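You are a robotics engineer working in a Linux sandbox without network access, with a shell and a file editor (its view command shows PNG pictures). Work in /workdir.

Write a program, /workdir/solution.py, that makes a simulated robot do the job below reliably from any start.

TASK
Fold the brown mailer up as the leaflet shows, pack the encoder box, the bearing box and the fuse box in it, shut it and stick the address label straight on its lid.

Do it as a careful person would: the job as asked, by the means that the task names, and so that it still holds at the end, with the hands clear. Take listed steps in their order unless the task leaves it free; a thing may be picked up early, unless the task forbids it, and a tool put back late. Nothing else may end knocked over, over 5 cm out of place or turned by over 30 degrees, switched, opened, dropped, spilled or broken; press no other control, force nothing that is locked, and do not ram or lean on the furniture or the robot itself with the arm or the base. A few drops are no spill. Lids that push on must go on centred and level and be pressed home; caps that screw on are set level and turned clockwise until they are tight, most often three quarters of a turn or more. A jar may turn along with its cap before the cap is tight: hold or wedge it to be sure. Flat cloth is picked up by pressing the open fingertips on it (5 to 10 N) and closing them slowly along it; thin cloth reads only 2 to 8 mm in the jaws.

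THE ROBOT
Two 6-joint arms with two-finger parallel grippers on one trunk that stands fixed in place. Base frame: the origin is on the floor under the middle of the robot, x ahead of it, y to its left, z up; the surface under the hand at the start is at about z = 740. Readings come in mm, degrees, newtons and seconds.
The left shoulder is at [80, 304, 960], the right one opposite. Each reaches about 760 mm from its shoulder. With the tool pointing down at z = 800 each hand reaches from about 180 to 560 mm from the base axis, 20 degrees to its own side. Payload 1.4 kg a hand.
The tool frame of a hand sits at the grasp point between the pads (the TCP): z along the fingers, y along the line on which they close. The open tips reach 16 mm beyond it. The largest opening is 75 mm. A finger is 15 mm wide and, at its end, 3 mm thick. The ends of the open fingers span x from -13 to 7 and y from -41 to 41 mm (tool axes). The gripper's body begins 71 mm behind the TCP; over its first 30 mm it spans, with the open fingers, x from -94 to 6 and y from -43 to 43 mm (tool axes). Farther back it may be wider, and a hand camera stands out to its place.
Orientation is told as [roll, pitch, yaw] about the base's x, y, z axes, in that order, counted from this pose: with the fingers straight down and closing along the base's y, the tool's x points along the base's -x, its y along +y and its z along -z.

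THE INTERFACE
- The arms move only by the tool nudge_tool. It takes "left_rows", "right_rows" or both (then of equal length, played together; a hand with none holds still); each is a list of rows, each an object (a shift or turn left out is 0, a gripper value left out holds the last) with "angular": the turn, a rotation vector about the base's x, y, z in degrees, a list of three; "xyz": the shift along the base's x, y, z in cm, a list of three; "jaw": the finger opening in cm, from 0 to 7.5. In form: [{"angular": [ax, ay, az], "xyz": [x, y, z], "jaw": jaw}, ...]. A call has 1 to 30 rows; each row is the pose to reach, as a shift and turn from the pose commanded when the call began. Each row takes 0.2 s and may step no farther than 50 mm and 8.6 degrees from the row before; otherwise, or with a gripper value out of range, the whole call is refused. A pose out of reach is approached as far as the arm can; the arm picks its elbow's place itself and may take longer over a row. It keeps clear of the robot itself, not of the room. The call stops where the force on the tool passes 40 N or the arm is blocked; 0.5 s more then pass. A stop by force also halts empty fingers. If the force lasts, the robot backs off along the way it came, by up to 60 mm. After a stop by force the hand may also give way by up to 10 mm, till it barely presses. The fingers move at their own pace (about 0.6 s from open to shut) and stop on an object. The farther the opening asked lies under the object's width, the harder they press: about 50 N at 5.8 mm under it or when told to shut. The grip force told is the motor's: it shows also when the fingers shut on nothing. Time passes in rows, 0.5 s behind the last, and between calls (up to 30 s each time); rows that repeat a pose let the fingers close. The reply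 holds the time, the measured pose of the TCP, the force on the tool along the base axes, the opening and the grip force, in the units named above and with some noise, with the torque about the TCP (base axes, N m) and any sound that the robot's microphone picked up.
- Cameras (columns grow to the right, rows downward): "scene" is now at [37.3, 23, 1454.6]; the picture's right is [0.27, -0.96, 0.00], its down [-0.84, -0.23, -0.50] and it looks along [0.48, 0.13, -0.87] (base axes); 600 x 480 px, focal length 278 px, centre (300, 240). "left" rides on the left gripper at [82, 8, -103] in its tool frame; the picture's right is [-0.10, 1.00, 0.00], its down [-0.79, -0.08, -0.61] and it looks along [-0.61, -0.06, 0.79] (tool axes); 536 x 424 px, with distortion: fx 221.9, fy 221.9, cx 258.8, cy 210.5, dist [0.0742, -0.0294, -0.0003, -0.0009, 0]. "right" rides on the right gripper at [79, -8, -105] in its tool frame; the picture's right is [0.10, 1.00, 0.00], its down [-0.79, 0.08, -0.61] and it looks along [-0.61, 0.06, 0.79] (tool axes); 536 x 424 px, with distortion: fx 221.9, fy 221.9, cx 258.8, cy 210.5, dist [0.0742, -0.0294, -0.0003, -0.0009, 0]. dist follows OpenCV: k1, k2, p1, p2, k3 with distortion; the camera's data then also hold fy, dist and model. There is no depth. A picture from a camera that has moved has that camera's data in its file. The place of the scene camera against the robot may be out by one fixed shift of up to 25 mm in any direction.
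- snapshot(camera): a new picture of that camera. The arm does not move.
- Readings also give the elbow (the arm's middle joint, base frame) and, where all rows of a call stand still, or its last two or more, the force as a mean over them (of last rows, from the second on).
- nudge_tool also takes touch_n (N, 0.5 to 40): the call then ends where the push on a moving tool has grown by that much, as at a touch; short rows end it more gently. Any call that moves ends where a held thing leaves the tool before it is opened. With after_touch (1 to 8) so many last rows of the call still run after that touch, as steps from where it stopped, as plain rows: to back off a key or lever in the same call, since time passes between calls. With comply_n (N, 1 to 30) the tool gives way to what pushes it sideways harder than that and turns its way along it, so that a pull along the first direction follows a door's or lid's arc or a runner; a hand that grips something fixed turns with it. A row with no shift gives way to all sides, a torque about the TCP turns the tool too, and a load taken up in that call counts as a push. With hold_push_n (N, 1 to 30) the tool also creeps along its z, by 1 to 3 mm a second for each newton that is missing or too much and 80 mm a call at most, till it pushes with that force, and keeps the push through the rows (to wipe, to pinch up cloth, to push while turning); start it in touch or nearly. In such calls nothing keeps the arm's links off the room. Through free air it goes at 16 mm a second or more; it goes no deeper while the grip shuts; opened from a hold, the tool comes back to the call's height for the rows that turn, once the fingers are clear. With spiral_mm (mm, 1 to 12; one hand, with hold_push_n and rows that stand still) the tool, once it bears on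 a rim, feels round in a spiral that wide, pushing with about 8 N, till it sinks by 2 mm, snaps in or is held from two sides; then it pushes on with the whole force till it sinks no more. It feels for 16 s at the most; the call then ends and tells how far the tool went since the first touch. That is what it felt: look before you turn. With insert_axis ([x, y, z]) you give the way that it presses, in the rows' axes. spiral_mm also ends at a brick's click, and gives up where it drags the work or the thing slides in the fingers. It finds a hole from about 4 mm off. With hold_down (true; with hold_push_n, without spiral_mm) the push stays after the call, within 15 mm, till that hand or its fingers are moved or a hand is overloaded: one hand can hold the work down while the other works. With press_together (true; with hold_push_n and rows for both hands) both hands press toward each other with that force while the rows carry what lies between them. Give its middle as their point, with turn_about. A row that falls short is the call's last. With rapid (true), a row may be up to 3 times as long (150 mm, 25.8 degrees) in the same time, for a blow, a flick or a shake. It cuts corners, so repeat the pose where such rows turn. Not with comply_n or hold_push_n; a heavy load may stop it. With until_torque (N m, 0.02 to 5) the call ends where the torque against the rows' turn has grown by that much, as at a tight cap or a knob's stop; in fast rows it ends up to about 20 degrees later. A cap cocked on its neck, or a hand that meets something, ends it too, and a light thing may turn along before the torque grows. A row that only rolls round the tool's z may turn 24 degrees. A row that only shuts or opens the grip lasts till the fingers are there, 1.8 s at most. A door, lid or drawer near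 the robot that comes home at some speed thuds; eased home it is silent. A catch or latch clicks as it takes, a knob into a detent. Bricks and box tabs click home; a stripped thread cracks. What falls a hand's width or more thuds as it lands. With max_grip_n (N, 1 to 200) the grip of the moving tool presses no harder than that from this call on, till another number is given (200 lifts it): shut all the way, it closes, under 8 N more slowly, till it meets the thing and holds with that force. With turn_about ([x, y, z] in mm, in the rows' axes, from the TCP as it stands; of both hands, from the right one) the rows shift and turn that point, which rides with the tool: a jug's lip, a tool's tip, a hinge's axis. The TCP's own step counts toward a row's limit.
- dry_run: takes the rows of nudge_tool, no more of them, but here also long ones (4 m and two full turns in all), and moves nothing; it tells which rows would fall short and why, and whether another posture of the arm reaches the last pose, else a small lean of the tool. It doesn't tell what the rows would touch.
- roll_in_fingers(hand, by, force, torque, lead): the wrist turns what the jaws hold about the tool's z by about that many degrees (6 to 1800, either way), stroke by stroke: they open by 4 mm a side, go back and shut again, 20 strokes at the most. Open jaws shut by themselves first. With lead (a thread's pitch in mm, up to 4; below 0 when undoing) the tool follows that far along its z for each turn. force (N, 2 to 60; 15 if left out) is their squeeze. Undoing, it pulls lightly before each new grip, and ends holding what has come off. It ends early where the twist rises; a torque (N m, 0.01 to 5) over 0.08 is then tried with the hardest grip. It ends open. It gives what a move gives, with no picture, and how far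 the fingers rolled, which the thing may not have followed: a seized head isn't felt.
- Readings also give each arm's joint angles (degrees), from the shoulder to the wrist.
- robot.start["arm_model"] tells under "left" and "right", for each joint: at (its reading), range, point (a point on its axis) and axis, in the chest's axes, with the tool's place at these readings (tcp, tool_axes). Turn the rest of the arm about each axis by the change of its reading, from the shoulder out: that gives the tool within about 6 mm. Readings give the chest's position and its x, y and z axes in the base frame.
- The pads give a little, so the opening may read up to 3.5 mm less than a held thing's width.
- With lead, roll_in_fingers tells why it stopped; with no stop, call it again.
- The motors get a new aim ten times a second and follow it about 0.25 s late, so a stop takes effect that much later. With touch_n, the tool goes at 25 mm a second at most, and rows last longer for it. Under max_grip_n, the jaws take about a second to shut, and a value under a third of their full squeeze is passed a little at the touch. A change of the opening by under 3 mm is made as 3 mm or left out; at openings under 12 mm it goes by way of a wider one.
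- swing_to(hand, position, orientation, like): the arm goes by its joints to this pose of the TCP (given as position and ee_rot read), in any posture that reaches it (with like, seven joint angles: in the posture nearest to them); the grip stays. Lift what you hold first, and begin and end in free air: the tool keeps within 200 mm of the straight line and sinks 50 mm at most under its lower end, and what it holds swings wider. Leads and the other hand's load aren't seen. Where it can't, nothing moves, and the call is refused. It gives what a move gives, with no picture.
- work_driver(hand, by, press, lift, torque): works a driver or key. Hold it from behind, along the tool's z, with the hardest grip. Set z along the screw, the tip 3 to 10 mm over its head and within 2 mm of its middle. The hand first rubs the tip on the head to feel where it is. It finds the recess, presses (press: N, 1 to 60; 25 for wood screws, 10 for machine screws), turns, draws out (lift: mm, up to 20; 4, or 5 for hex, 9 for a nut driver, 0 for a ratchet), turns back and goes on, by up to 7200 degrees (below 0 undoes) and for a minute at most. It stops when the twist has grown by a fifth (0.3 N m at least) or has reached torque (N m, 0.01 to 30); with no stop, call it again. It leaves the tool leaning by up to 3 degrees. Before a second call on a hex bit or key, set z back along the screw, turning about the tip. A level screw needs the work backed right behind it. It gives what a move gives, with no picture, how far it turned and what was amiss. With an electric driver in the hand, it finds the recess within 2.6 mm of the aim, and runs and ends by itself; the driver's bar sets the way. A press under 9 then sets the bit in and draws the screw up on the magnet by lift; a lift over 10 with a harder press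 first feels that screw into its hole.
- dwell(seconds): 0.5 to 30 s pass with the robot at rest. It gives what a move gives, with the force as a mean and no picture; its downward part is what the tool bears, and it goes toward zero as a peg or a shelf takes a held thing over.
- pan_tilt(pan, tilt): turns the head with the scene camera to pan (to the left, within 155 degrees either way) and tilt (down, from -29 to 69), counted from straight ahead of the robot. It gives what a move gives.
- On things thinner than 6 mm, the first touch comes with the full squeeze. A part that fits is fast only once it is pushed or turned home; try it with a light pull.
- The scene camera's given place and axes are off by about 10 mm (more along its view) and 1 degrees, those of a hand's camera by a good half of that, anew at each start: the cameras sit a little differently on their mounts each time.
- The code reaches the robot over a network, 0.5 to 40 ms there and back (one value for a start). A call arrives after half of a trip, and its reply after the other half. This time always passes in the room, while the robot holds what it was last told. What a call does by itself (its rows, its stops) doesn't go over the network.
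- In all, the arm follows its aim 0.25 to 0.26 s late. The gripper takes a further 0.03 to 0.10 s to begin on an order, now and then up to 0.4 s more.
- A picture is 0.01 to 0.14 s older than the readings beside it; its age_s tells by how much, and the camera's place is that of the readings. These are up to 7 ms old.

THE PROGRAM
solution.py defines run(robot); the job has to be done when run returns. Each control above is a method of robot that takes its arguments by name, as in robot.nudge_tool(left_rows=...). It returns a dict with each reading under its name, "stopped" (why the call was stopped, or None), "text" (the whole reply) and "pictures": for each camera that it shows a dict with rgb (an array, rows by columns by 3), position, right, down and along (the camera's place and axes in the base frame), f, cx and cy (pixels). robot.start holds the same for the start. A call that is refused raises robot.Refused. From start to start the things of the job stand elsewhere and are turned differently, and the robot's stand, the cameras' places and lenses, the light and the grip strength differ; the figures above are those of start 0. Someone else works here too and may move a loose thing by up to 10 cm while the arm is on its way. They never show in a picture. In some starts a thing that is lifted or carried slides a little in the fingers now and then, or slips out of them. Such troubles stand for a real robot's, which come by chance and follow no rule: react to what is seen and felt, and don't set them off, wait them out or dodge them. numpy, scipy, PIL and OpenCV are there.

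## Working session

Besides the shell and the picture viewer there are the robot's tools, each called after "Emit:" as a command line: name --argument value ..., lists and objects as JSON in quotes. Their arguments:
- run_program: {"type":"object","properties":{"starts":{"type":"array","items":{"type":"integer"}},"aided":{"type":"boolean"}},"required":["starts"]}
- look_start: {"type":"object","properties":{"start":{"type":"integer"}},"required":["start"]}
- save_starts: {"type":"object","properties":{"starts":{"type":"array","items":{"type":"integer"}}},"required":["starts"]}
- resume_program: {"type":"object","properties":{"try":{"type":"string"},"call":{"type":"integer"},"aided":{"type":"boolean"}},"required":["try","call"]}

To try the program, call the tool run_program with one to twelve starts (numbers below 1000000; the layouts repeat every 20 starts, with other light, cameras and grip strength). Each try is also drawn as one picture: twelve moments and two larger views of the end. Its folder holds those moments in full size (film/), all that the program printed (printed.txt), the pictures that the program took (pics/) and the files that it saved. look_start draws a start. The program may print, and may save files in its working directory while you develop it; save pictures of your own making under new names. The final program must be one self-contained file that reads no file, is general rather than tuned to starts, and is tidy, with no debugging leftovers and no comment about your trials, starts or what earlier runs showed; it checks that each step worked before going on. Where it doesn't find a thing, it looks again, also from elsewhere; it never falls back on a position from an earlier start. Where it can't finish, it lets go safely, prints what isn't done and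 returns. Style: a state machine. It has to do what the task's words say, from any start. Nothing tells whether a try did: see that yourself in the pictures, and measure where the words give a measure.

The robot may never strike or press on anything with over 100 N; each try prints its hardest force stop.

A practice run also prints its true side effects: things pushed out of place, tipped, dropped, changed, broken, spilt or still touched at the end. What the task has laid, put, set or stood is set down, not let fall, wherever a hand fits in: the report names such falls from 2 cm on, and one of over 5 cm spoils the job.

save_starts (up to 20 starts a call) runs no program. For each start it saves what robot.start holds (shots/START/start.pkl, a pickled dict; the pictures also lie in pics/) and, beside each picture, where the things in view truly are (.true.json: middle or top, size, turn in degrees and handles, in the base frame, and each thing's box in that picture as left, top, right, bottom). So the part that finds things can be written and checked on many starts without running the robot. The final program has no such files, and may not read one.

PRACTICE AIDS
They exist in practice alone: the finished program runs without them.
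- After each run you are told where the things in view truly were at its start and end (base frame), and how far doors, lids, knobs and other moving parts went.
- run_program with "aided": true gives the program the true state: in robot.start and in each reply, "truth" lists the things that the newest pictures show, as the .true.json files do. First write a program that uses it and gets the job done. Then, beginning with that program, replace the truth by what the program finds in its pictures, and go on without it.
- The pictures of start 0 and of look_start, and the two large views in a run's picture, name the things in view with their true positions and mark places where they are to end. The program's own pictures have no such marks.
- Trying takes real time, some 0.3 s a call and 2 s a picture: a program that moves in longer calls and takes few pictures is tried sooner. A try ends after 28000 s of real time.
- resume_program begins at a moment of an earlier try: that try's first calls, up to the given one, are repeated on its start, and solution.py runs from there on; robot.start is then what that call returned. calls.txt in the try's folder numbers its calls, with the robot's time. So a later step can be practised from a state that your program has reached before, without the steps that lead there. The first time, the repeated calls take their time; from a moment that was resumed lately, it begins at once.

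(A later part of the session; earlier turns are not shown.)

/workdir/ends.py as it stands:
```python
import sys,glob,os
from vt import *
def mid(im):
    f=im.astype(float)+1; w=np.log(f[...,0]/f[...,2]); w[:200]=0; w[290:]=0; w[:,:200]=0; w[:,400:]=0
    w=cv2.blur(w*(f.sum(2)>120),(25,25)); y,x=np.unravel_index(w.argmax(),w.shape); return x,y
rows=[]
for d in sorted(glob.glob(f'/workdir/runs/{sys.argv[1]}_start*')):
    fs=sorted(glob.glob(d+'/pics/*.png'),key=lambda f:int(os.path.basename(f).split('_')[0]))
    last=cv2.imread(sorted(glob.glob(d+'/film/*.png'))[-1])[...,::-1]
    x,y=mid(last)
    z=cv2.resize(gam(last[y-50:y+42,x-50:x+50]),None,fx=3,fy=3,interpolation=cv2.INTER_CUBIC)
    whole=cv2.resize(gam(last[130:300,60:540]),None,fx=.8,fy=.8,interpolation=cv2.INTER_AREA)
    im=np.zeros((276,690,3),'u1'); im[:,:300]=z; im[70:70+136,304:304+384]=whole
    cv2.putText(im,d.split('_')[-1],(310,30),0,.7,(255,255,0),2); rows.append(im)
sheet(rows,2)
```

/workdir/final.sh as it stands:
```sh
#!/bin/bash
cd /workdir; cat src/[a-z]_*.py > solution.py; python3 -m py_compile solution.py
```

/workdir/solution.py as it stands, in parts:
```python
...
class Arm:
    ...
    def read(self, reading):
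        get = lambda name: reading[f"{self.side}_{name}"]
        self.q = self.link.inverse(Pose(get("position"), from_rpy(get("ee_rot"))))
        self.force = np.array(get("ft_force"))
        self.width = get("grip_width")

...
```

```bash
cd /workdir && grep -H "^== shut" runs/*/log.txt | awk '{split($1,a,"/"); l="";r=""; for(i=1;i<=NF;i++){if($i~/^Lw=/)l=$i; if($i~/^Rw=/)r=$i}; printf "%s:%s,%s  ", a[2],l,r}'; echo; grep -h -o "[LR]w=[0-9]*/[0-9]*" runs/1[567]*/log.txt | sed 's/.w=//' | awk -F/ '$2>84&&$2<100{print $1-$2}' | sort -n | uniq -c | tr '\n' ';'; echo; for r in 13[5-9] 14[0-4]; do for f in runs/${r}_start4/printed.txt; do [ -f $f ] && { echo "== $f"; grep -E "shut|follow|ease" $f | cut -c1-210 | head -14; }; done; done 2>/dev/null | tail -90
```

```text
152_start5:Lw=93,Rw=92  156_start0:Lw=94,Rw=92  156_start3:Lw=94,Rw=93  156_start4:Lw=94,Rw=92  156_start5:Lw=94,Rw=93  158_start19:Lw=85,Rw=91  158_start19:Lw=89,Rw=91  158_start19:Lw=89,Rw=91  158_start19:Lw=89,Rw=91  158_start9:Lw=94,Rw=90  159_start10:Lw=92,Rw=74  159_start10:Lw=92,Rw=74  159_start10:Lw=92,Rw=74  159_start10:Lw=92,Rw=74  159_start11:Lw=93,Rw=74  159_start11:Lw=93,Rw=74  159_start11:Lw=93,Rw=74  159_start11:Lw=93,Rw=74  159_start13:Lw=92,Rw=74  159_start13:Lw=92,Rw=74  159_start13:Lw=92,Rw=74  159_start13:Lw=92,Rw=74  159_start16:Lw=93,Rw=78  159_start16:Lw=93,Rw=78  159_start16:Lw=93,Rw=78  159_start16:Lw=93,Rw=75  159_start18:Lw=93,Rw=74  159_start18:Lw=93,Rw=74  159_start18:Lw=93,Rw=74  159_start18:Lw=89,Rw=74  159_start8:Lw=93,Rw=74  159_start8:Lw=93,Rw=74  159_start8:Lw=93,Rw=74  159_start8:Lw=84,Rw=74  162_start21:Lw=94,Rw=94  162_start22:Lw=94,Rw=91  162_start26:Lw=94,Rw=92  162_start27:Lw=93,Rw=93  162_start34:Lw=94,Rw=88  162_start35:Lw=93,Rw=92  162_start37:Lw=94,Rw=91  162_start39:Lw=92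,Rw=92  162_start39:Lw=92,Rw=92  163_start26:Lw=94,Rw=92  164_start26:Lw=94,Rw=92  164_start26:Lw=94,Rw=92  164_start26:Lw=94,Rw=92  165_start26:Lw=94,Rw=92  165_start26:Lw=94,Rw=92  166_start26:Lw=94,Rw=92  166_start26:Lw=94,Rw=92  166_start26:Lw=93,Rw=92  167_start26:Lw=94,Rw=92  167_start26:Lw=94,Rw=92  168_start26:Lw=94,Rw=92  168_start26:Lw=94,Rw=92  169_start26:Lw=94,Rw=92  169_start26:Lw=94,Rw=92  170_start28:Lw=94,Rw=92  170_start30:Lw=93,Rw=92  170_start31:Lw=94,Rw=92  170_start32:Lw=94,Rw=92  170_start33:Lw=91,Rw=94  170_start36:Lw=93,Rw=89  170_start38:Lw=93,Rw=91  170_start42:Lw=94,Rw=90  
     58 -5;     63 -4;     50 -3;     37 -2;      2 -1;      4 0;     24 1;    153 2;    129 3;     26 4;      3 5;      1 7;      2 8;      2 10;
== runs/135_start4/printed.txt
== runs/136_start4/printed.txt
== runs/137_start4/printed.txt
== runs/138_start4/printed.txt
== runs/139_start4/printed.txt
== runs/140_start4/printed.txt
== runs/141_start4/printed.txt
[339] shut: l[ -0.1 170.1 143. ] e[-0.1  1.4 -0.8] w70 M[378.  55. -50.]  |l  |r 
[340] shut: l[ -0.4  99.2 163.4] e[-0.3 -1.5 -2. ] w61 M[378.  55. -50.] B=90 Lid=-33 T=77 |l f-:T1@[9,-36,15] |r 
[341] shut: l[ -1.   45.5 157.3] e[-0.8 -3.3 -3.4] w61 M[378.  55. -50.] Lid=-5 T=80 |l f-:T0@[4,-31,18] |r 
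[342] shut: l[ -2.4   6.4 138.5] e[-2.2 -4.4 -2.6] w56 M[378.  55. -50.] Lid=18 T=82 |l f-:T-1@[8,-28,16] f+:Lid0@[8,29,18] |r 
[343] shut: l[ -4.  -13.7 121.5] e[-3.5 -9.5 -3.8] w54 M[377.  54. -50.] Lid=38 T=83 Rw=88 |l f-:T1@[5,-25,16] f+:Lid2@[1,24,19] |r 
[344] shut: l[ -3.1 -27.7 105.3] e[ -3.3 -13.3  -6.4] w40 M[385.  61. -51.] B=91 Lid=56 T=92 |l f-:T1@[6,-17,16] f+:Lid1@[2,17,18] |r 
[345] shut: l[ -1.9 -32.8  93.9] e[ -2.5 -11.4  -8. ] w39 M[386.  62. -51.] Lid=64 |l f-:T1@[9,-21,19] f+:Lid0@[8,18,16] |r 
[346] shut: l[ -2.5 -36.   84.4] e[-2.5 -8.8 -7.3] w39 M[387.  62. -51.] F=91 Lid=71 T=90 |l f-:T0@[8,-21,18] f+:Lid-0@[8,19,17] |r 
[348] shut: l[ -2.5 -38.5  99.6] e[-3.4 12.  -4.8] w75 M[388.  66. -49.] Lid=59 T=68 |l f+:Lid-0@[8,39,17] |r 
[349] shut: l[ -3.  -44.   89.6] e[-3.  11.2 -2.6] w75 M[387.  64. -49.] Lid=72 |l f+:Lid1@[7,40,18] |r 
[350] shut: l[ -2.8 -47.4  79.5] e[-2.6  9.6 -1.3] w75 M[386.  63. -49.] Lid=83 |l f+:Lid-0@[7,36,17] |r 
[351] shut: l[ -2.8 -47.4  77.5] e[-2.6 10.4  4.5] w75 M[386.  63. -49.] Lid=85 T=56 |l f+:Lid0@[8,41,18] |r 
[352] shut: l[ -2.6 -47.3  77.7] e[-2.5 10.4  4.7] w75 M[386.  63. -49.]  |l f+:Lid0@[8,36,17] |r 
[353] shut: l[ -2.3 -47.2  77.5] e[-2.2 10.5  4.5] w75 M[386.  63. -49.] T=54 |l f+:Lid0@[8,41,18] |r 
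== runs/142_start4/printed.txt
[339] shut: l[ -0.6 169.6 144. ] e[-0.6  0.9 -1.8] w70 M[378.  55. -50.]  |l  |r 
[340] shut: l[ -0.7 101.9 160.9] e[-1.1 -1.2 -2.7] w70 M[377.  55. -50.] B=90 Lid=-34 T=79 |l f-:T1@[5,-38,18] |r 
[341] shut: l[ -0.8  66.2 149.5] e[-1.3 -0.3 -3.7] w70 M[377.  55. -50.] Lid=-18 T=94 |l f-:T1@[5,-37,18] |r 
[342] shut: l[ -0.4  52.4 133.1] e[-1.2  1.8 -2.7] w71 M[377.  55. -50.] Lid=-10 T=114 |l f-:T2@[6,-35,19] |r 
[343] shut: l[ -0.7  46.1 132.9] e[-1.4 -1.9  3.8] w68 M[377.  55. -50.] Lid=-5 |l f-:T1@[5,-35,18] |r 
[345] shut: l[ -0.4  23.  136.4] e[-0.9 -9.6  2.9] w41 M[377.  55. -50.] Lid=7 T=113 |l f-:T1@[5,-20,18] f+:Lid1@[-1,18,18] |r 
[346] shut: l[ -0.9   3.2 127.8] e[ -1.3 -11.4   2.3] w41 M[376.  54. -50.] Lid=24 T=112 Rw=87 |l f-:T0@[9,-20,16] f+:Lid-0@[4,20,17] |r 
[347] shut: l[  0.1 -15.3 110.6] e[  1.4 -10.7   0.9] w41 M[379.  54. -50.] Lid=45 T=110 Rw=88 |l f-:T1@[6,-20,19] f+:Lid1@[6,20,19] |r 
[348] shut: l[  0.7 -18.1 108.7] e[ 3.3 -6.4  8.2] w41 M[381.  54. -49.] Lid=46 T=111 |l f-:T1@[5,-18,16] f+:Lid-0@[6,19,17] |r 
[349] shut: l[  2.2 -24.7  93.8] e[ 5.4 -7.9  3.5] w41 M[382.  54. -49.] Lid=59 T=110 |l f-:T-0@[7,-19,16] f+:Lid-0@[7,19,16] |r 
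[351] shut: l[ -2.9 -22.7 102. ] e[ 0.4 11.5 -0.9] w74 M[381.  53. -50.] B=91 Lid=45 T=87 |l f-:T0@[3,-35,18] f+:Lid0@[6,38,18] |r 
[352] shut: l[ -3.1 -30.4  94.3] e[0.5 8.9 3. ] w74 M[380.  52. -50.] Lid=61 T=68 |l f+:Lid1@[7,39,19] |r 
[353] shut: l[ -2.9 -34.4  83.6] e[0.6 8.1 3.1] w74 M[380.  52. -50.] Lid=76 |l f+:Lid0@[7,39,18] |r 
[354] shut: l[ -2.9 -35.6  78.9] e[0.6 7.6 5.9] w74 M[380.  52. -50.] Lid=83 T=63 |l f+:Lid0@[7,39,18] |r 
== runs/143_start4/printed.txt
[339] ease_wing: l[-47.3  72.6 132.3] e[-1.1 -0.7 -0.6] w0 M[378.  55. -50.]  |l  |r 
[340] ease_wing: l[-68.4  72.1 136.8] e[ 1.   0.7 -0.1] w0 M[378.  55. -50.] Lw=87 |l f-:Lw0@[9,-2,-3] f+:Lw-0@[8,3,-4] |r 
[341] ease_wing: l[-55.7  71.2 132.3] e[-2.6 -1.6 -1.5] w0 M[378.  55. -50.]  |l  |r 
[342] ease_wing: l[-48.7  73.9 176.8] e[4.  0.8 2.8] w0 M[378.  55. -50.]  |l  |r 
## eased M[378.  55. -50.] F=89 B=89 Lid=-62 T=64 Lo=90 Lt=89 Li=91 Lfe=89 Lbe=89 Lw=87 Ro=90 Rt=89 Ri=91 Rfe=89 Rbe=89 Rw=86
== checkpoint eased: call 343 t=638.6
[345] shut: l[ -0.4 169.1 145.3] e[-0.4  0.8 -0.8] w70 M[378.  55. -50.]  |l  |r 
[346] shut: l[ -1.2 100.7 160.4] e[-1.  -1.6 -3.2] w70 M[378.  55. -50.] B=90 Lid=-33 T=78 |l f-:T0@[9,-39,15] |r 
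[347] shut: l[ -1.4  64.6 149.4] e[-1.3 -1.1 -3.9] w70 M[378.  55. -50.] Lid=-17 T=94 |l f-:T1@[4,-33,17] |r 
[348] shut: l[ -1.1  53.4 134.6] e[-1.2  3.5 -1.2] w70 M[378.  55. -50.] Lid=-10 T=113 |l f-:T1@[4,-32,17] |r 
[349] shut: l[ -1.6  51.1 128.3] e[-1.6  3.6 -0.6] w68 M[378.  55. -50.] Lid=-6 T=124 |l f-:T1@[-2,-32,18] |r 
[350] shut: l[ -1.2  31.1 133.6] e[-1.2 -1.6  0.9] w41 M[378.  55. -50.] Lid=-4 |l f-:T1@[9,-20,17] f+:Lid-0@[8,20,15] |r 
[351] shut: l[ -1.4  12.8 127.1] e[-0.5 -2.6  2.2] w41 M[377.  53. -50.] Lid=14 T=123 |l f-:T1@[9,-21,17] f+:Lid0@[-2,19,17] |r 
[352] shut: l[ -1.2  -5.8 112.4] e[-0.4 -4.3  2.9] w41 M[377.  53. -50.] Lid=35 Lw=88 Rw=88 |l f-:T1@[8,-18,15] f+:Lid0@[3,19,16] |r 
== runs/144_start4/printed.txt
restored /workdir/runs/143_start4/ck_343_eased.pkl 0.5
[345] shut: l[ -0.8 170.4 140.7] e[-0.8  2.  -1.5] w70 M[378.  55. -50.]  |l  |r 
[346] shut: l[ -0.5 105.6 157.3] e[-0.4  0.6 -3.1] w70 M[378.  55. -50.] B=90 Lid=-34 T=79 |l f-:T0@[5,-38,18] |r 
[347] shut: l[ -1.   69.1 148.8] e[-0.9 -0.4 -3. ] w70 M[378.  55. -50.] Lid=-18 T=94 |l f-:T0@[5,-36,18] |r 
[348] shut: l[ -1.1  57.2 136. ] e[-1.1  3.3 -0.2] w70 M[378.  55. -50.] Lid=-11 T=111 |l f-:T1@[5,-35,18] |r 
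[349] shut: l[ -1.1  51.6 127. ] e[-1.2  2.6 -1.7] w65 M[378.  55. -50.] Lid=-6 T=126 |l f-:T0@[5,-32,18] |r 
[350] shut: l[ -0.5  35.5 134.8] e[-0.4 -0.3  1.1] w39 M[377.  54. -50.] Lid=-5 T=124 |l f-:T1@[5,-19,18] f+:Lid1@[5,18,18] |r 
[351] shut: l[ -1.3  15.6 128.7] e[-0.2 -2.5  2.3] w39 M[376.  52. -50.] Lid=13 |l f-:T0@[9,-20,16] f+:Lid1@[9,19,17] |r 
[352] shut: l[ -1.6  -3.2 114.8] e[-0.7 -3.7  3.5] w39 M[376.  52. -50.] Lid=34 T=123 Lw=88 Rw=88 |l f-:T-0@[8,-19,16] f+:Lid0@[9,19,17] |r 
[353] shut: l[ -0.7 -11.9 104.1] e[ 0.8 -4.5  3.8] w39 M[377.  52. -50.] Lid=46 |l f-:T1@[10,-19,17] f+:Lid1@[4,17,16] |r 
[354] shut: l[ -0.5 -16.8  91.7] e[ 1.6 -3.3  3.7] w39 M[378.  52. -50.] Lid=58 |l f-:T1@[8,-17,13] f+:Lid1@[-1,17,18] |r 
[355] shut: l[ -0.2 -19.8  95.2] e[3.  5.  6.3] w50 M[381.  53. -50.] Lid=53 T=111 |l f+:Lid-0@[4,24,17] |r 
[356] shut: l[ -0.6 -27.3  91.5] e[2.6 6.1 2.8] w62 M[381.  53. -50.] Lid=61 T=109 |l f+:Lid1@[9,32,17] |r 
[357] shut: l[ -1.3 -32.9  90.9] e[2.  9.2 3. ] w75 M[381.  53. -50.] B=91 Lid=67 T=107 |l f+:Lid1@[9,39,18] |r 
```

```bash
cd /workdir && python3 - <<'E'
import glob,re
for f in glob.glob('src/[a-z]_*.py'):
    s=open(f).read(); t=s
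    t=re.sub(r'def ease_wing\(.*?\n\n\n(?=def )','',t,flags=re.S)
    t=re.sub(r' {12}for s in \(-1, 1\):\n {16}if self\.rig\.mailer\["wing", s\] > 96\.5:\n.*?self\.perform\(work\)\n','',t,count=1,flags=re.S)
    if t!=s: open(f,'w').write(t); print(f)
E
./final.sh && diff old/final_175.py solution.py; python3 -c "import solution" && grep -n "ease" solution.py; cp solution.py old/final_176.py; sed -n 1,12p solution.py
```

```text
src/f_work.py
src/i_job.py
1421,1433d1420
< def ease_wing(rig, mailer, s, to=91):
<     """Pushes a wing that stands too far in back out; from that side it hardly springs."""
<     def on(angle, gap=0.0, push=0.0):
<         frame = mailer.bent({("wing", s): angle}).frame(("wing", s))
<         return touch(frame, (s * (WING_HINGE + 48), LID_HINGE + 50), leaning(mailer, -10, 15 * s), 1, gap, push)
< 
<     arm, angle = rig.left, mailer["wing", s]
<     rig.reach(arm, on(angle, 15).pose.shifted(40 * Z), 0)
<     rig.go(arm, on(angle, 15).pose, mm=15)
<     rig.play({arm: [on(angle, 5)] + [on(a, push=0.6) for a in np.linspace(angle, to, 4)]}, 2)
<     rig.play({arm: [on(angle, 8)] + line(on(angle, 8).pose, on(angle, 8).pose.shifted(40 * Z))})
< 
< 
2364,2368d2350
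<             for s in (-1, 1):
<                 if self.rig.mailer["wing", s] > 96.5:
<                     work = Work("ease the wing", OPEN, functools.partial(ease_wing, s=s), {("wing", s): (89, 6)})
<                     self.bring([work])
<                     self.perform(work)
4:The arms' errors are calibrated on the flat blank, and the mailer is slid to wherever they reach the next creases best.
569:        fit = Fit(views, guess.mailer, doubts(shift, 0.4 * shift, bent_creases(guess.mailer) | guess.spreads))
761:    """Where the mailer lies and how far each of its creases is bent."""
873:Guess = collections.namedtuple("Guess", "mailer spreads", defaults=[{}])        # spreads: of the creases that may have moved
877:    """The spread of the mailer's place and of the named creases' angles."""
884:def bent_creases(mailer):
885:    """The spreads of the creases that are bent and have been left alone; those of a locked side cannot move."""
1023:CREASE = 0.6                        # N mm with which each millimetre of a crease resists
1038:    """One hand's work across a crease of the mailer, told as (inward, up) from a point on the crease.
1088:        """Breaks a flat crease: one pad takes the flap's edge, the other presses inside the crease, the hand tips inward."""
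1112:    def sweep(self, keys, crease, rows=5):
1116:        self.play([self.behind(*row, 1.2 * CREASE * crease / row[1] * (row[0] > last[0])) for last, row in zip(rows, rows[1:])])
1120:    """The bench at a flap's crease, the flap's length and the opening that spans it."""
1136:    """Gets under the cracked tuck flap and lifts the lid by it, which bends the back wall's crease."""
1183:    """Pokes an ear of the leaning front or back wall inward from behind, again if the fingers slid in to its crease.
1201:    """Lifts a side by its cracked inner wall, then pushes it over just behind its top, which breaks that crease too.
1289:    """Turns a side's ears in and cracks the crease of its inner wall, as far as that is still to do."""
1402:    """Takes the tuck flap by its edge and leads it down behind the box, which bends both its crease and the lid's."""
2187:    """A piece of work on the mailer: the place that suits it, how it is done, how it leaves the creases, and its test.
2189:    An outcome gives (angle, spread) for each crease that changes; mishaps are the outcomes of its known failures."""
2442:            fits = [Fit(views, mailer, doubts(far, far / 2.8, bent_creases(mailer) | spreads)) for mailer, spreads in guesses]
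"""Folds a mailer, packs three boxes in it, shuts it and labels its lid.

The mailer is a model of hinged panels that is fitted to the cameras' pictures before and after each piece of work.
The arms' errors are calibrated on the flat blank, and the mailer is slid to wherever they reach the next creases best.
Lengths are in mm, angles in degrees and forces in N. The state machine is the class Job.
"""
import collections
import contextlib
import copy
import functools
import re
```

Emit:
run_program --starts '[166,171,163,169,165,167]'

```text
start 166: the program ran to its end; ended at 1348 s after 813 calls; force stops 1, the hardest at 40 N; side effects: none; picture: runs/176_start166/film.png
truly, at the start (base frame, mm): brown mailer middle [438.0, -82.0, 741.0], turned 167.0 degrees; encoder box middle [616.0, 113.0, 748.0], turned -177.0 degrees; brown mailer inside top [437.0, -86.0, 743.0], turned 167.0 degrees; bearing box middle [374.0, 143.0, 748.0], turned -168.0 degrees; fuse box middle [271.0, 299.0, 748.0], turned 92.0 degrees; address label middle [411.0, -498.0, 815.0], turned -108.0 degrees; brown mailer right back ear middle [317.0, -138.0, 741.0], turned to 0.0 degrees (shut 90.0, open 0.0); brown mailer right outer wall middle [316.0, -54.0, 741.0], turned to -0.0 degrees (shut 90.0, open 0.0); brown mailer right wall top middle [278.0, -45.0, 741.0], turned to -0.0 degrees (shut 90.0, open 0.0); brown mailer right lid wing middle [301.0, -218.0, 741.0], turned to 0.0 degrees (shut 90.0, open 0.0); brown mailer right inner wall middle [240.0, -36.0, 741.0], turned to -0.0 degrees (shut 90.0, open 0.0); brown mailer back wall middle [420.0, -163.0, 741.0], turned to -0.0 degrees (shut 90.0, open 0.0); brown mailer lid middle [401.0, -242.0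, 741.0], turned to -0.0 degrees (shut 90.0, open 0.0); brown mailer right front ear middle [354.0, 21.0, 741.0], turned to -0.0 degrees (shut 90.0, open 0.0); brown mailer front wall middle [457.0, -2.0, 741.0], turned to -0.0 degrees (shut 90.0, open 0.0); brown mailer tuck flap middle [384.0, -318.0, 741.0], turned to -0.0 degrees (shut 90.0, open 0.0)
truly, at the end (base frame, mm): address label middle [379.0, 20.0, 815.0], turned -52.0 degrees; label feeder middle [456.0, -512.0, 777.0], turned -108.0 degrees; brown mailer left wall top middle [319.0, 102.0, 815.0], turned to 89.0 degrees (shut 90.0, open 0.0)
truly, parts that move: brown mailer right back ear turns from 90 (shut) to 0 (open) degrees: 0 at the start, -0.1 to 111.8 on the way, 89.4 at the end; brown mailer right outer wall turns from 90 (shut) to 0 (open) degrees: -0 at the start, -0.2 to 104.6 on the way, 89.6 at the end; brown mailer right wall top turns from 90 (shut) to 0 (open) degrees: -0 at the start, -0.4 to 124.7 on the way, 90.7 at the end; brown mailer right lid wing turns from 90 (shut) to 0 (open) degrees: 0 at the start, 0 to 172 on the way, 92.1 at the end; brown mailer right inner wall turns from 90 (shut) to 0 (open) degrees: -0 at the start, -0 to 99.1 on the way, 88.8 at the end; brown mailer back wall turns from 90 (shut) to 0 (open) degrees: -0 at the start, -0.1 to 127.8 on the way, 91 at the end; brown mailer lid turns from 90 (shut) to 0 (open) degrees: -0 at the start, -102.3 to 91.5 on the way, 91.4 at the end; brown mailer right front ear turns from 90 (shut) to 0 (open) degrees: -0 at the start, -0.1 to 110.9 on the way, 89.4 at the end
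centre: a move was cut short (stopped in row 5 (right hand): the force on the tool passed its limit at 40 N (the readings are from after the stop); the commanded pose is now the measured one)
The mailer is folded, packed, shut and labelled.

start 171: the program ran to its end; ended at 933 s after 570 calls; force stops 1, the hardest at 40 N; side effects: none; picture: runs/176_start171/film.png
truly, at the start (base frame, mm): brown mailer middle [411.0, -59.0, 741.0], turned 147.0 degrees; encoder box middle [429.0, 241.0, 748.0], turned -105.0 degrees; brown mailer inside top [409.0, -62.0, 743.0], turned 147.0 degrees; bearing box middle [535.0, 372.0, 748.0], turned -104.0 degrees; fuse box middle [617.0, 143.0, 748.0], turned 40.0 degrees; address label middle [439.0, -431.0, 815.0], turned -53.0 degrees; brown mailer right back ear middle [279.0, -70.0, 741.0], turned to 0.0 degrees (shut 90.0, open 0.0); brown mailer back wall middle [366.0, -129.0, 741.0], turned to -0.0 degrees (shut 90.0, open 0.0); brown mailer right lid wing middle [236.0, -140.0, 741.0], turned to 0.0 degrees (shut 90.0, open 0.0); brown mailer right outer wall middle [306.0, 9.0, 741.0], turned to -0.0 degrees (shut 90.0, open 0.0); brown mailer lid middle [322.0, -197.0, 741.0], turned to -0.0 degrees (shut 90.0, open 0.0); brown mailer right wall top middle [273.0, 30.0, 741.0], turned to -0.0 degrees (shut 90.0, open 0.0); brown mailer right inner wall middle [240.0, 52.0, 741.0], turned to -0.0 degrees (shut 90.0, open 0.0); brown mailer right front ear middle [367.0, 66.0, 741.0], turned to -0.0 degrees (shut 90.0, open 0.0); brown mailer left back ear middle [455.0, -185.0, 741.0], turned to 0.0 degrees (shut 90.0, open 0.0); brown mailer front wall middle [456.0, 10.0, 741.0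], turned to -0.0 degrees (shut 90.0, open 0.0)
truly, at the end (base frame, mm): brown mailer middle [320.0, 80.0, 779.0], turned 10.0 degrees; encoder box middle [457.0, 508.0, 748.0], turned -152.0 degrees; brown mailer inside top [320.0, 83.0, 777.0], turned 10.0 degrees; bearing box middle [352.0, 489.0, 748.0], turned -146.0 degrees; fuse box middle [321.0, 387.0, 748.0], turned -161.0 degrees; address label middle [439.0, -431.0, 815.0], turned -53.0 degrees; brown mailer tuck flap middle [283.0, 298.0, 750.0], turned to 14.4 degrees (shut 90.0, open 0.0); label feeder middle [476.0, -403.0, 777.0], turned -53.0 degrees; brown mailer lid middle [296.0, 222.0, 742.0], turned to -0.8 degrees (shut 90.0, open 0.0); brown mailer right lid wing middle [398.0, 238.0, 742.0], turned to 0.1 degrees (shut 90.0, open 0.0); brown mailer left lid wing middle [194.0, 203.0, 742.0], turned to -0.2 degrees (shut 90.0, open 0.0); brown mailer left wall top middle [225.0, 123.0, 822.0], turned to 92.5 degrees (shut 90.0, open 0.0); brown mailer right inner wall middle [406.0, 148.0, 817.0], turned to 64.8 degrees (shut 90.0, open 0.0); brown mailer back wall middle [309.0, 142.0, 742.0], turned to 55.0 degrees (shut 90.0, open 0.0); brown mailer left back ear middle [226.0, 126.0, 762.0], turned to 88.6 degrees (shut 90.0, open 0.0); brown mailer right back ear middle [403.0, 156.0, 760.0], turned to 62.3 degrees (shut 90.0, open 0.0)
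truly, parts that move: brown mailer right back ear turns from 90 (shut) to 0 (open) degrees: 0 at the start, 0 to 111.6 on the way, 62.3 at the end; brown mailer back wall turns from 90 (shut) to 0 (open) degrees: -0 at the start, -0.1 to 128 on the way, 55 at the end; brown mailer right lid wing turns from 90 (shut) to 0 (open) degrees: 0 at the start, 0 to 0.2 on the way, 0.1 at the end; brown mailer right outer wall turns from 90 (shut) to 0 (open) degrees: -0 at the start, -0.2 to 102.3 on the way, 51.1 at the end; brown mailer lid turns from 90 (shut) to 0 (open) degrees: -0 at the start, -1.1 to 1.1 on the way, -0.8 at the end; brown mailer right wall top turns from 90 (shut) to 0 (open) degrees: -0 at the start, -0.1 to 111.8 on the way, 61.3 at the end; brown mailer right inner wall turns from 90 (shut) to 0 (open) degrees: -0 at the start, -0 to 110.9 on the way, 64.8 at the end; brown mailer right front ear turns from 90 (shut) to 0 (open) degrees: -0 at the start, -0.1 to 116.9 on the way, 61.1 at the end
fold: failed to crack the front wall
fold: a move was cut short (stopped in row 7 (left hand): the force on the tool passed its limit at 40 N (the readings are from after the stop); the commanded pose is now the measured one)
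fold: the mailer does not look as it should
fold: the mailer does not look as it should
fold: the mailer does not look as it should
fold: the mailer does not look as it should
fold: the mailer does not look as it should
fold: the mailer does not look as it should
fold: the mailer does not look as it should
fold: the mailer does not look as it should
Gave up in the state 'fold'. Not done: set the walls upright, fold the right wing, fold the left wing, open the lid, bend the tuck flap, pack the encoder box, pack the bearing box, pack the fuse box, shut the lid, stick the label on.

start 163: the program ran to its end; ended at 1344 s after 801 calls; force stops 0; side effects: none; picture: runs/176_start163/film.png
truly, at the start (base frame, mm): brown mailer middle [342.0, -99.0, 741.0], turned -97.0 degrees; encoder box middle [274.0, 132.0, 748.0], turned -60.0 degrees; brown mailer inside top [346.0, -99.0, 743.0], turned -97.0 degrees; bearing box middle [374.0, 250.0, 748.0], turned -123.0 degrees; fuse box middle [269.0, 295.0, 748.0], turned -156.0 degrees; address label middle [376.0, -446.0, 815.0], turned -115.0 degrees; brown mailer front wall middle [260.0, -88.0, 741.0], turned to -0.0 degrees (shut 90.0, open 0.0); brown mailer right front ear middle [249.0, -193.0, 741.0], turned to -0.0 degrees (shut 90.0, open 0.0); brown mailer right outer wall middle [327.0, -223.0, 741.0], turned to -0.0 degrees (shut 90.0, open 0.0); brown mailer back wall middle [425.0, -109.0, 741.0], turned to -0.0 degrees (shut 90.0, open 0.0); brown mailer right wall top middle [322.0, -262.0, 741.0], turned to -0.0 degrees (shut 90.0, open 0.0); brown mailer right back ear middle [410.0, -213.0, 741.0], turned to 0.0 degrees (shut 90.0, open 0.0); brown mailer left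 front ear middle [274.0, 16.0, 741.0], turned to -0.0 degrees (shut 90.0, open 0.0); brown mailer right inner wall middle [318.0, -301.0, 741.0], turned to -0.0 degrees (shut 90.0, open 0.0); brown mailer left outer wall middle [358.0, 26.0, 741.0], turned to -0.0 degrees (shut 90.0, open 0.0); brown mailer left wall top middle [362.0, 65.0, 741.0], turned to -0.0 degrees (shut 90.0, open 0.0)
truly, at the end (base frame, mm): brown mailer middle [344.0, 41.0, 741.0], turned -48.0 degrees; address label middle [354.0, 24.0, 814.0], turned -47.0 degrees; label feeder middle [419.0, -467.0, 777.0], turned -115.0 degrees; brown mailer left wall top middle [287.0, 104.0, 815.0], turned to 89.9 degrees (shut 90.0, open 0.0); brown mailer left outer wall middle [285.0, 106.0, 778.0], turned to 89.6 degrees (shut 90.0, open 0.0); brown mailer left inner wall middle [290.0, 101.0, 779.0], turned to 89.5 degrees (shut 90.0, open 0.0)
truly, parts that move: brown mailer front wall turns from 90 (shut) to 0 (open) degrees: -0 at the start, -0 to 112.9 on the way, 89.3 at the end; brown mailer right front ear turns from 90 (shut) to 0 (open) degrees: -0 at the start, -0 to 108.1 on the way, 89.4 at the end; brown mailer right outer wall turns from 90 (shut) to 0 (open) degrees: -0 at the start, -0.1 to 100.2 on the way, 89.6 at the end; brown mailer back wall turns from 90 (shut) to 0 (open) degrees: -0 at the start, -0.1 to 130.3 on the way, 91 at the end; brown mailer right wall top turns from 90 (shut) to 0 (open) degrees: -0 at the start, -0.4 to 112.8 on the way, 89 at the end; brown mailer right back ear turns from 90 (shut) to 0 (open) degrees: 0 at the start, 0 to 110.6 on the way, 89.4 at the end; brown mailer left front ear turns from 90 (shut) to 0 (open) degrees: -0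 at the start, -0 to 110.1 on the way, 89.4 at the end; brown mailer right inner wall turns from 90 (shut) to 0 (open) degrees: -0 at the start, -0 to 105.7 on the way, 90.5 at the end
clear: the left hand holds 0 mm instead of 36 to 45
The mailer is folded, packed, shut and labelled.

start 169: the program ran to its end; ended at 1351 s after 803 calls; force stops 0; side effects: none; picture: runs/176_start169/film.png
truly, at the start (base frame, mm): brown mailer middle [297.0, 105.0, 741.0], turned -91.0 degrees; encoder box middle [259.0, 439.0, 748.0], turned -134.0 degrees; brown mailer inside top [301.0, 105.0, 743.0], turned -91.0 degrees; bearing box middle [445.0, 417.0, 748.0], turned 8.0 degrees; fuse box middle [493.0, 330.0, 748.0], turned 146.0 degrees; address label middle [352.0, -218.0, 815.0], turned -124.0 degrees; brown mailer right outer wall middle [294.0, -20.0, 741.0], turned to -0.0 degrees (shut 90.0, open 0.0); brown mailer right front ear middle [213.0, 1.0, 741.0], turned to -0.0 degrees (shut 90.0, open 0.0); brown mailer right wall top middle [293.0, -60.0, 741.0], turned to -0.0 degrees (shut 90.0, open 0.0); brown mailer right back ear middle [376.0, -2.0, 741.0], turned to 0.0 degrees (shut 90.0, open 0.0); brown mailer front wall middle [214.0, 107.0, 741.0], turned to -0.0 degrees (shut 90.0, open 0.0); brown mailer right inner wall middle [293.0, -99.0, 741.0], turned to -0.0 degrees (shut 90.0, open 0.0); brown mailer back wall middle [380.0, 103.0, 741.0], turned to -0.0 degrees (shut 90.0, open 0.0); brown mailer right lid wing middle [457.0, -2.0, 741.0], turned to 0.0 degrees (shut 90.0, open 0.0); brown mailer left inner wall middle [301.0, 309.0, 741.0], turned to -0.0 degrees (shut 90.0, open 0.0); brown mailer lid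 middle [461.0, 102.0, 741.0], turned to -0.0 degrees (shut 90.0, open 0.0)
truly, at the end (base frame, mm): address label middle [362.0, 25.0, 814.0], turned -49.0 degrees; label feeder middle [391.0, -244.0, 777.0], turned -124.0 degrees; mobile phone middle [620.0, -470.0, 744.0], turned 7.0 degrees; brown mailer left wall top middle [295.0, 109.0, 815.0], turned to 89.7 degrees (shut 90.0, open 0.0); brown mailer left outer wall middle [293.0, 112.0, 778.0], turned to 89.6 degrees (shut 90.0, open 0.0); power bank middle [630.0, 370.0, 748.0], turned -10.0 degrees; brown mailer left inner wall middle [297.0, 106.0, 779.0], turned to 89.7 degrees (shut 90.0, open 0.0); brown mailer left lid wing middle [304.0, 104.0, 786.0], turned to 93.3 degrees (shut 90.0, open 0.0)
truly, parts that move: brown mailer right outer wall turns from 90 (shut) to 0 (open) degrees: -0 at the start, -0.1 to 106.3 on the way, 89.6 at the end; brown mailer right front ear turns from 90 (shut) to 0 (open) degrees: -0 at the start, -0 to 113.4 on the way, 89.4 at the end; brown mailer right wall top turns from 90 (shut) to 0 (open) degrees: -0 at the start, -0.1 to 130.3 on the way, 91.2 at the end; brown mailer right back ear turns from 90 (shut) to 0 (open) degrees: 0 at the start, 0 to 115.2 on the way, 89.4 at the end; brown mailer front wall turns from 90 (shut) to 0 (open) degrees: -0 at the start, -0 to 111.3 on the way, 89.3 at the end; brown mailer right inner wall turns from 90 (shut) to 0 (open) degrees: -0 at the start, -0.1 to 95.9 on the way, 88.2 at the end; brown mailer back wall turns from 90 (shut) to 0 (open) degrees: -0 at the start, -0.1 to 130.6 on the way, 91 at the end; brown mailer right lid wing turns from 90 (shut) to 0 (open) degrees: 0 at the start, 0 to 172 on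 the way, 92.8 at the end
clear: the left hand holds 8 mm instead of 42 to 51
The mailer is folded, packed, shut and labelled.

start 165: the program ran to its end; ended at 1260 s after 759 calls; force stops 0; side effects: none; picture: runs/176_start165/film.png
truly, at the start (base frame, mm): brown mailer middle [372.0, -97.0, 741.0], turned -54.0 degrees; encoder box middle [284.0, 295.0, 748.0], turned -30.0 degrees; brown mailer inside top [375.0, -94.0, 743.0], turned -54.0 degrees; bearing box middle [400.0, 200.0, 748.0], turned -115.0 degrees; fuse box middle [505.0, 299.0, 748.0], turned 177.0 degrees; address label middle [378.0, -456.0, 815.0], turned -86.0 degrees; brown mailer front wall middle [305.0, -145.0, 741.0], turned to -0.0 degrees (shut 90.0, open 0.0); brown mailer left front ear middle [245.0, -58.0, 741.0], turned to -0.0 degrees (shut 90.0, open 0.0); brown mailer left inner wall middle [254.0, 69.0, 741.0], turned to -0.0 degrees (shut 90.0, open 0.0); brown mailer right front ear middle [367.0, -230.0, 741.0], turned to -0.0 degrees (shut 90.0, open 0.0); brown mailer left wall top middle [276.0, 38.0, 741.0], turned to -0.0 degrees (shut 90.0, open 0.0); brown mailer left back ear middle [377.0, 36.0, 741.0], turned to 0.0 degrees (shut 90.0, open 0.0); brown mailer left outer wall middle [299.0, 5.0, 741.0], turned to -0.0 degrees (shut 90.0, open 0.0); brown mailer right outer wall middle [445.0, -198.0, 741.0], turned to -0.0 degrees (shut 90.0, open 0.0); brown mailer left lid wing middle [444.0, 82.0, 741.0], turned to 0.0 degrees (shut 90.0, open 0.0); brown mailer back wall middle [440.0, -48.0, 741.0], turned to -0.0 degrees (shut 90.0, open 0.0)
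truly, at the end (base frame, mm): address label middle [400.0, 26.0, 814.0], turned -41.0 degrees; label feeder middle [425.0, -452.0, 777.0], turned -86.0 degrees
truly, parts that move: brown mailer front wall turns from 90 (shut) to 0 (open) degrees: -0 at the start, -0 to 110.1 on the way, 89.3 at the end; brown mailer left front ear turns from 90 (shut) to 0 (open) degrees: -0 at the start, -0 to 109.9 on the way, 89.4 at the end; brown mailer left inner wall turns from 90 (shut) to 0 (open) degrees: -0 at the start, -0 to 107.6 on the way, 90.2 at the end; brown mailer right front ear turns from 90 (shut) to 0 (open) degrees: -0 at the start, -0.1 to 109.3 on the way, 89.4 at the end; brown mailer left wall top turns from 90 (shut) to 0 (open) degrees: -0 at the start, -0.4 to 126.4 on the way, 89.3 at the end; brown mailer left back ear turns from 90 (shut) to 0 (open) degrees: 0 at the start, 0 to 110.9 on the way, 89.4 at the end; brown mailer left outer wall turns from 90 (shut) to 0 (open) degrees: -0 at the start, -0.1 to 104.1 on the way, 89.6 at the end; brown mailer right outer wall turns from 90 (shut) to 0 (open) degrees: -0 at the start, -0.2 to 103.8 on the way, 89.6 at the end
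The mailer is folded, packed, shut and labelled.

start 167: the program ran to its end; ended at 1255 s after 765 calls; force stops 0; side effects: none; picture: runs/176_start167/film.png
truly, at the start (base frame, mm): brown mailer middle [384.0, -92.0, 741.0], turned -105.0 degrees; encoder box middle [537.0, 432.0, 748.0], turned 60.0 degrees; brown mailer inside top [388.0, -93.0, 743.0], turned -105.0 degrees; bearing box middle [373.0, 190.0, 748.0], turned -135.0 degrees; fuse box middle [573.0, 194.0, 748.0], turned -161.0 degrees; address label middle [585.0, -320.0, 815.0], turned -125.0 degrees; brown mailer front wall middle [304.0, -71.0, 741.0], turned to -0.0 degrees (shut 90.0, open 0.0); brown mailer right front ear middle [278.0, -173.0, 741.0], turned to -0.0 degrees (shut 90.0, open 0.0); brown mailer right outer wall middle [352.0, -213.0, 741.0], turned to -0.0 degrees (shut 90.0, open 0.0); brown mailer left front ear middle [333.0, 30.0, 741.0], turned to -0.0 degrees (shut 90.0, open 0.0); brown mailer right wall top middle [341.0, -252.0, 741.0], turned to -0.0 degrees (shut 90.0, open 0.0); brown mailer back wall middle [464.0, -114.0, 741.0], turned to -0.0 degrees (shut 90.0, open 0.0); brown mailer right back ear middle [435.0, -215.0, 741.0], turned to 0.0 degrees (shut 90.0, open 0.0); brown mailer left outer wall middle [416.0, 28.0, 741.0], turned to -0.0 degrees (shut 90.0, open 0.0); brown mailer right inner wall middle [331.0, -289.0, 741.0], turned to -0.0 degrees (shut 90.0, open 0.0); brown mailer left back ear middle [490.0, -12.0, 741.0], turned to 0.0 degrees (shut 90.0, open 0.0)
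truly, at the end (base frame, mm): address label middle [408.0, 26.0, 814.0], turned -42.0 degrees; label feeder middle [624.0, -346.0, 777.0], turned -125.0 degrees
truly, parts that move: brown mailer front wall turns from 90 (shut) to 0 (open) degrees: -0 at the start, -0 to 109.7 on the way, 89.3 at the end; brown mailer right front ear turns from 90 (shut) to 0 (open) degrees: -0 at the start, -0 to 113.5 on the way, 89.4 at the end; brown mailer right outer wall turns from 90 (shut) to 0 (open) degrees: -0 at the start, -0.2 to 106.4 on the way, 89.6 at the end; brown mailer left front ear turns from 90 (shut) to 0 (open) degrees: -0 at the start, -0 to 110.7 on the way, 89.4 at the end; brown mailer right wall top turns from 90 (shut) to 0 (open) degrees: -0 at the start, -0.5 to 130.7 on the way, 90.7 at the end; brown mailer back wall turns from 90 (shut) to 0 (open) degrees: -0 at the start, -0.1 to 129 on the way, 91 at the end; brown mailer right back ear turns from 90 (shut) to 0 (open) degrees: 0 at the start, 0 to 115 on the way, 89.4 at the end; brown mailer left outer wall turns from 90 (shut) to 0 (open) degrees: -0 at the start, -0.1 to 104.6 on the way, 89.6 at the end
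fold: failed to turn the left ears in
The mailer is folded, packed, shut and labelled.
```

```bash
cd /workdir && python3 ends.py 176 && cmp solution.py runs/176_start166/solution.py && echo same; for d in runs/17[1456]_*; do grep -H "passed its limit" $d/printed.txt | cut -c1-110; done
```

```text
same
runs/171_start106/printed.txt:centre: a move was cut short (stopped in row 3 (right hand): the force on the to
runs/174_start115/printed.txt:fold: a move was cut short (stopped in row 5 (left hand): the force on the tool 
runs/174_start117/printed.txt:centre: a move was cut short (stopped in row 2 (left hand): the force on the too
runs/174_start121/printed.txt:fold: a move was cut short (stopped in row 7 (left hand): the force on the tool 
runs/174_start122/printed.txt:fold: a move was cut short (stopped in row 7 (left hand): the force on the tool 
runs/174_start130/printed.txt:fold: a move was cut short (stopped in row 3 (left hand): the force on the tool 
runs/175_start140/printed.txt:fold: a move was cut short (stopped in row 7 (left hand): the force on the tool 
runs/175_start148/printed.txt:fold: a move was cut short (stopped in row 7 (left hand): the force on the tool 
runs/175_start152/printed.txt:centre: a move was cut short (stopped in row 2 (left hand): the force on the too
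runs/176_start166/printed.txt:centre: a move was cut short (stopped in row 5 (right hand): the force on the to
runs/176_start171/printed.txt:fold: a move was cut short (stopped in row 7 (left hand): the force on the tool 
```

View /workdir/v/a.png

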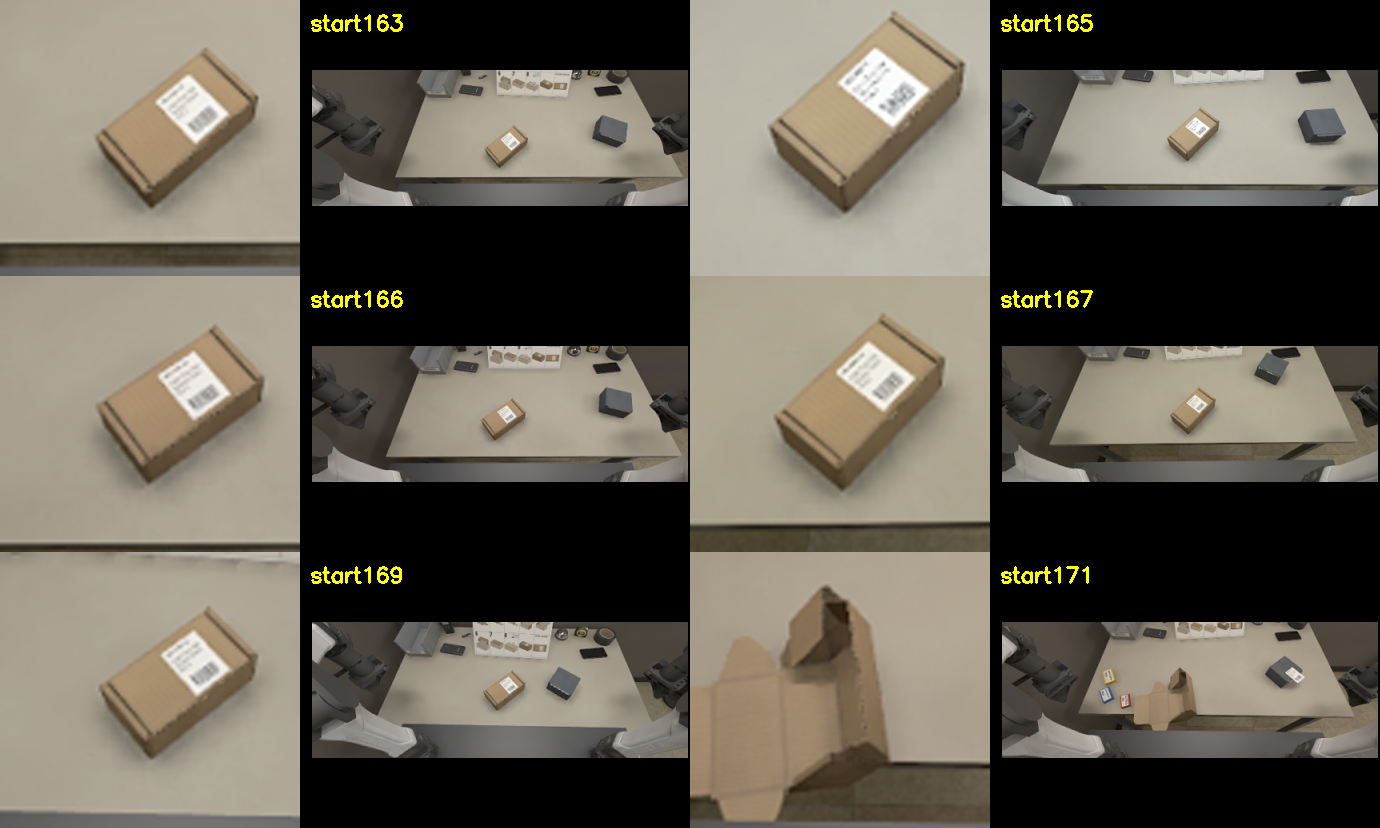

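View /workdir/runs/176_start171/film.png

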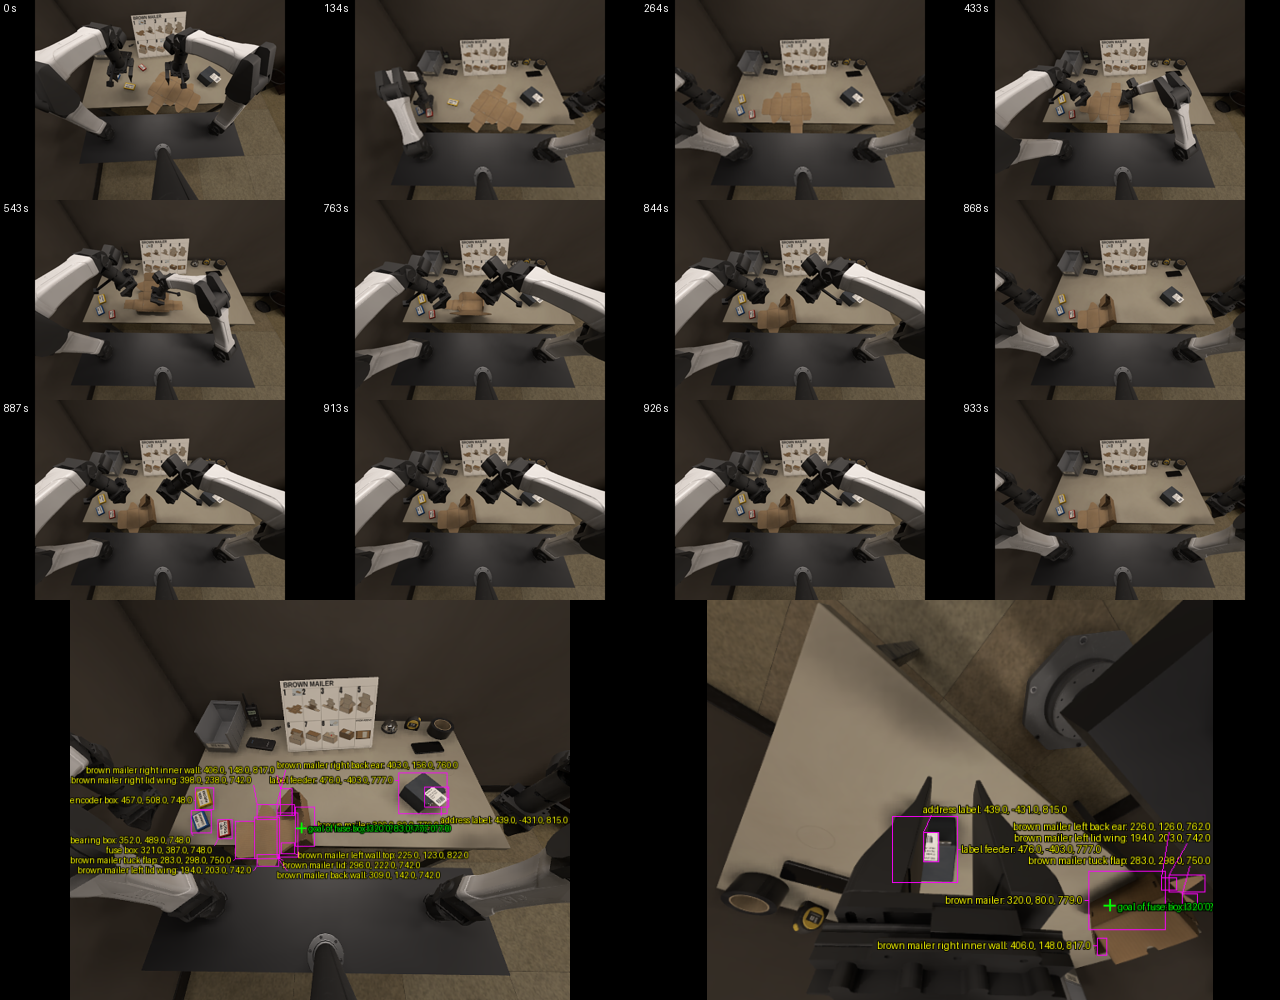

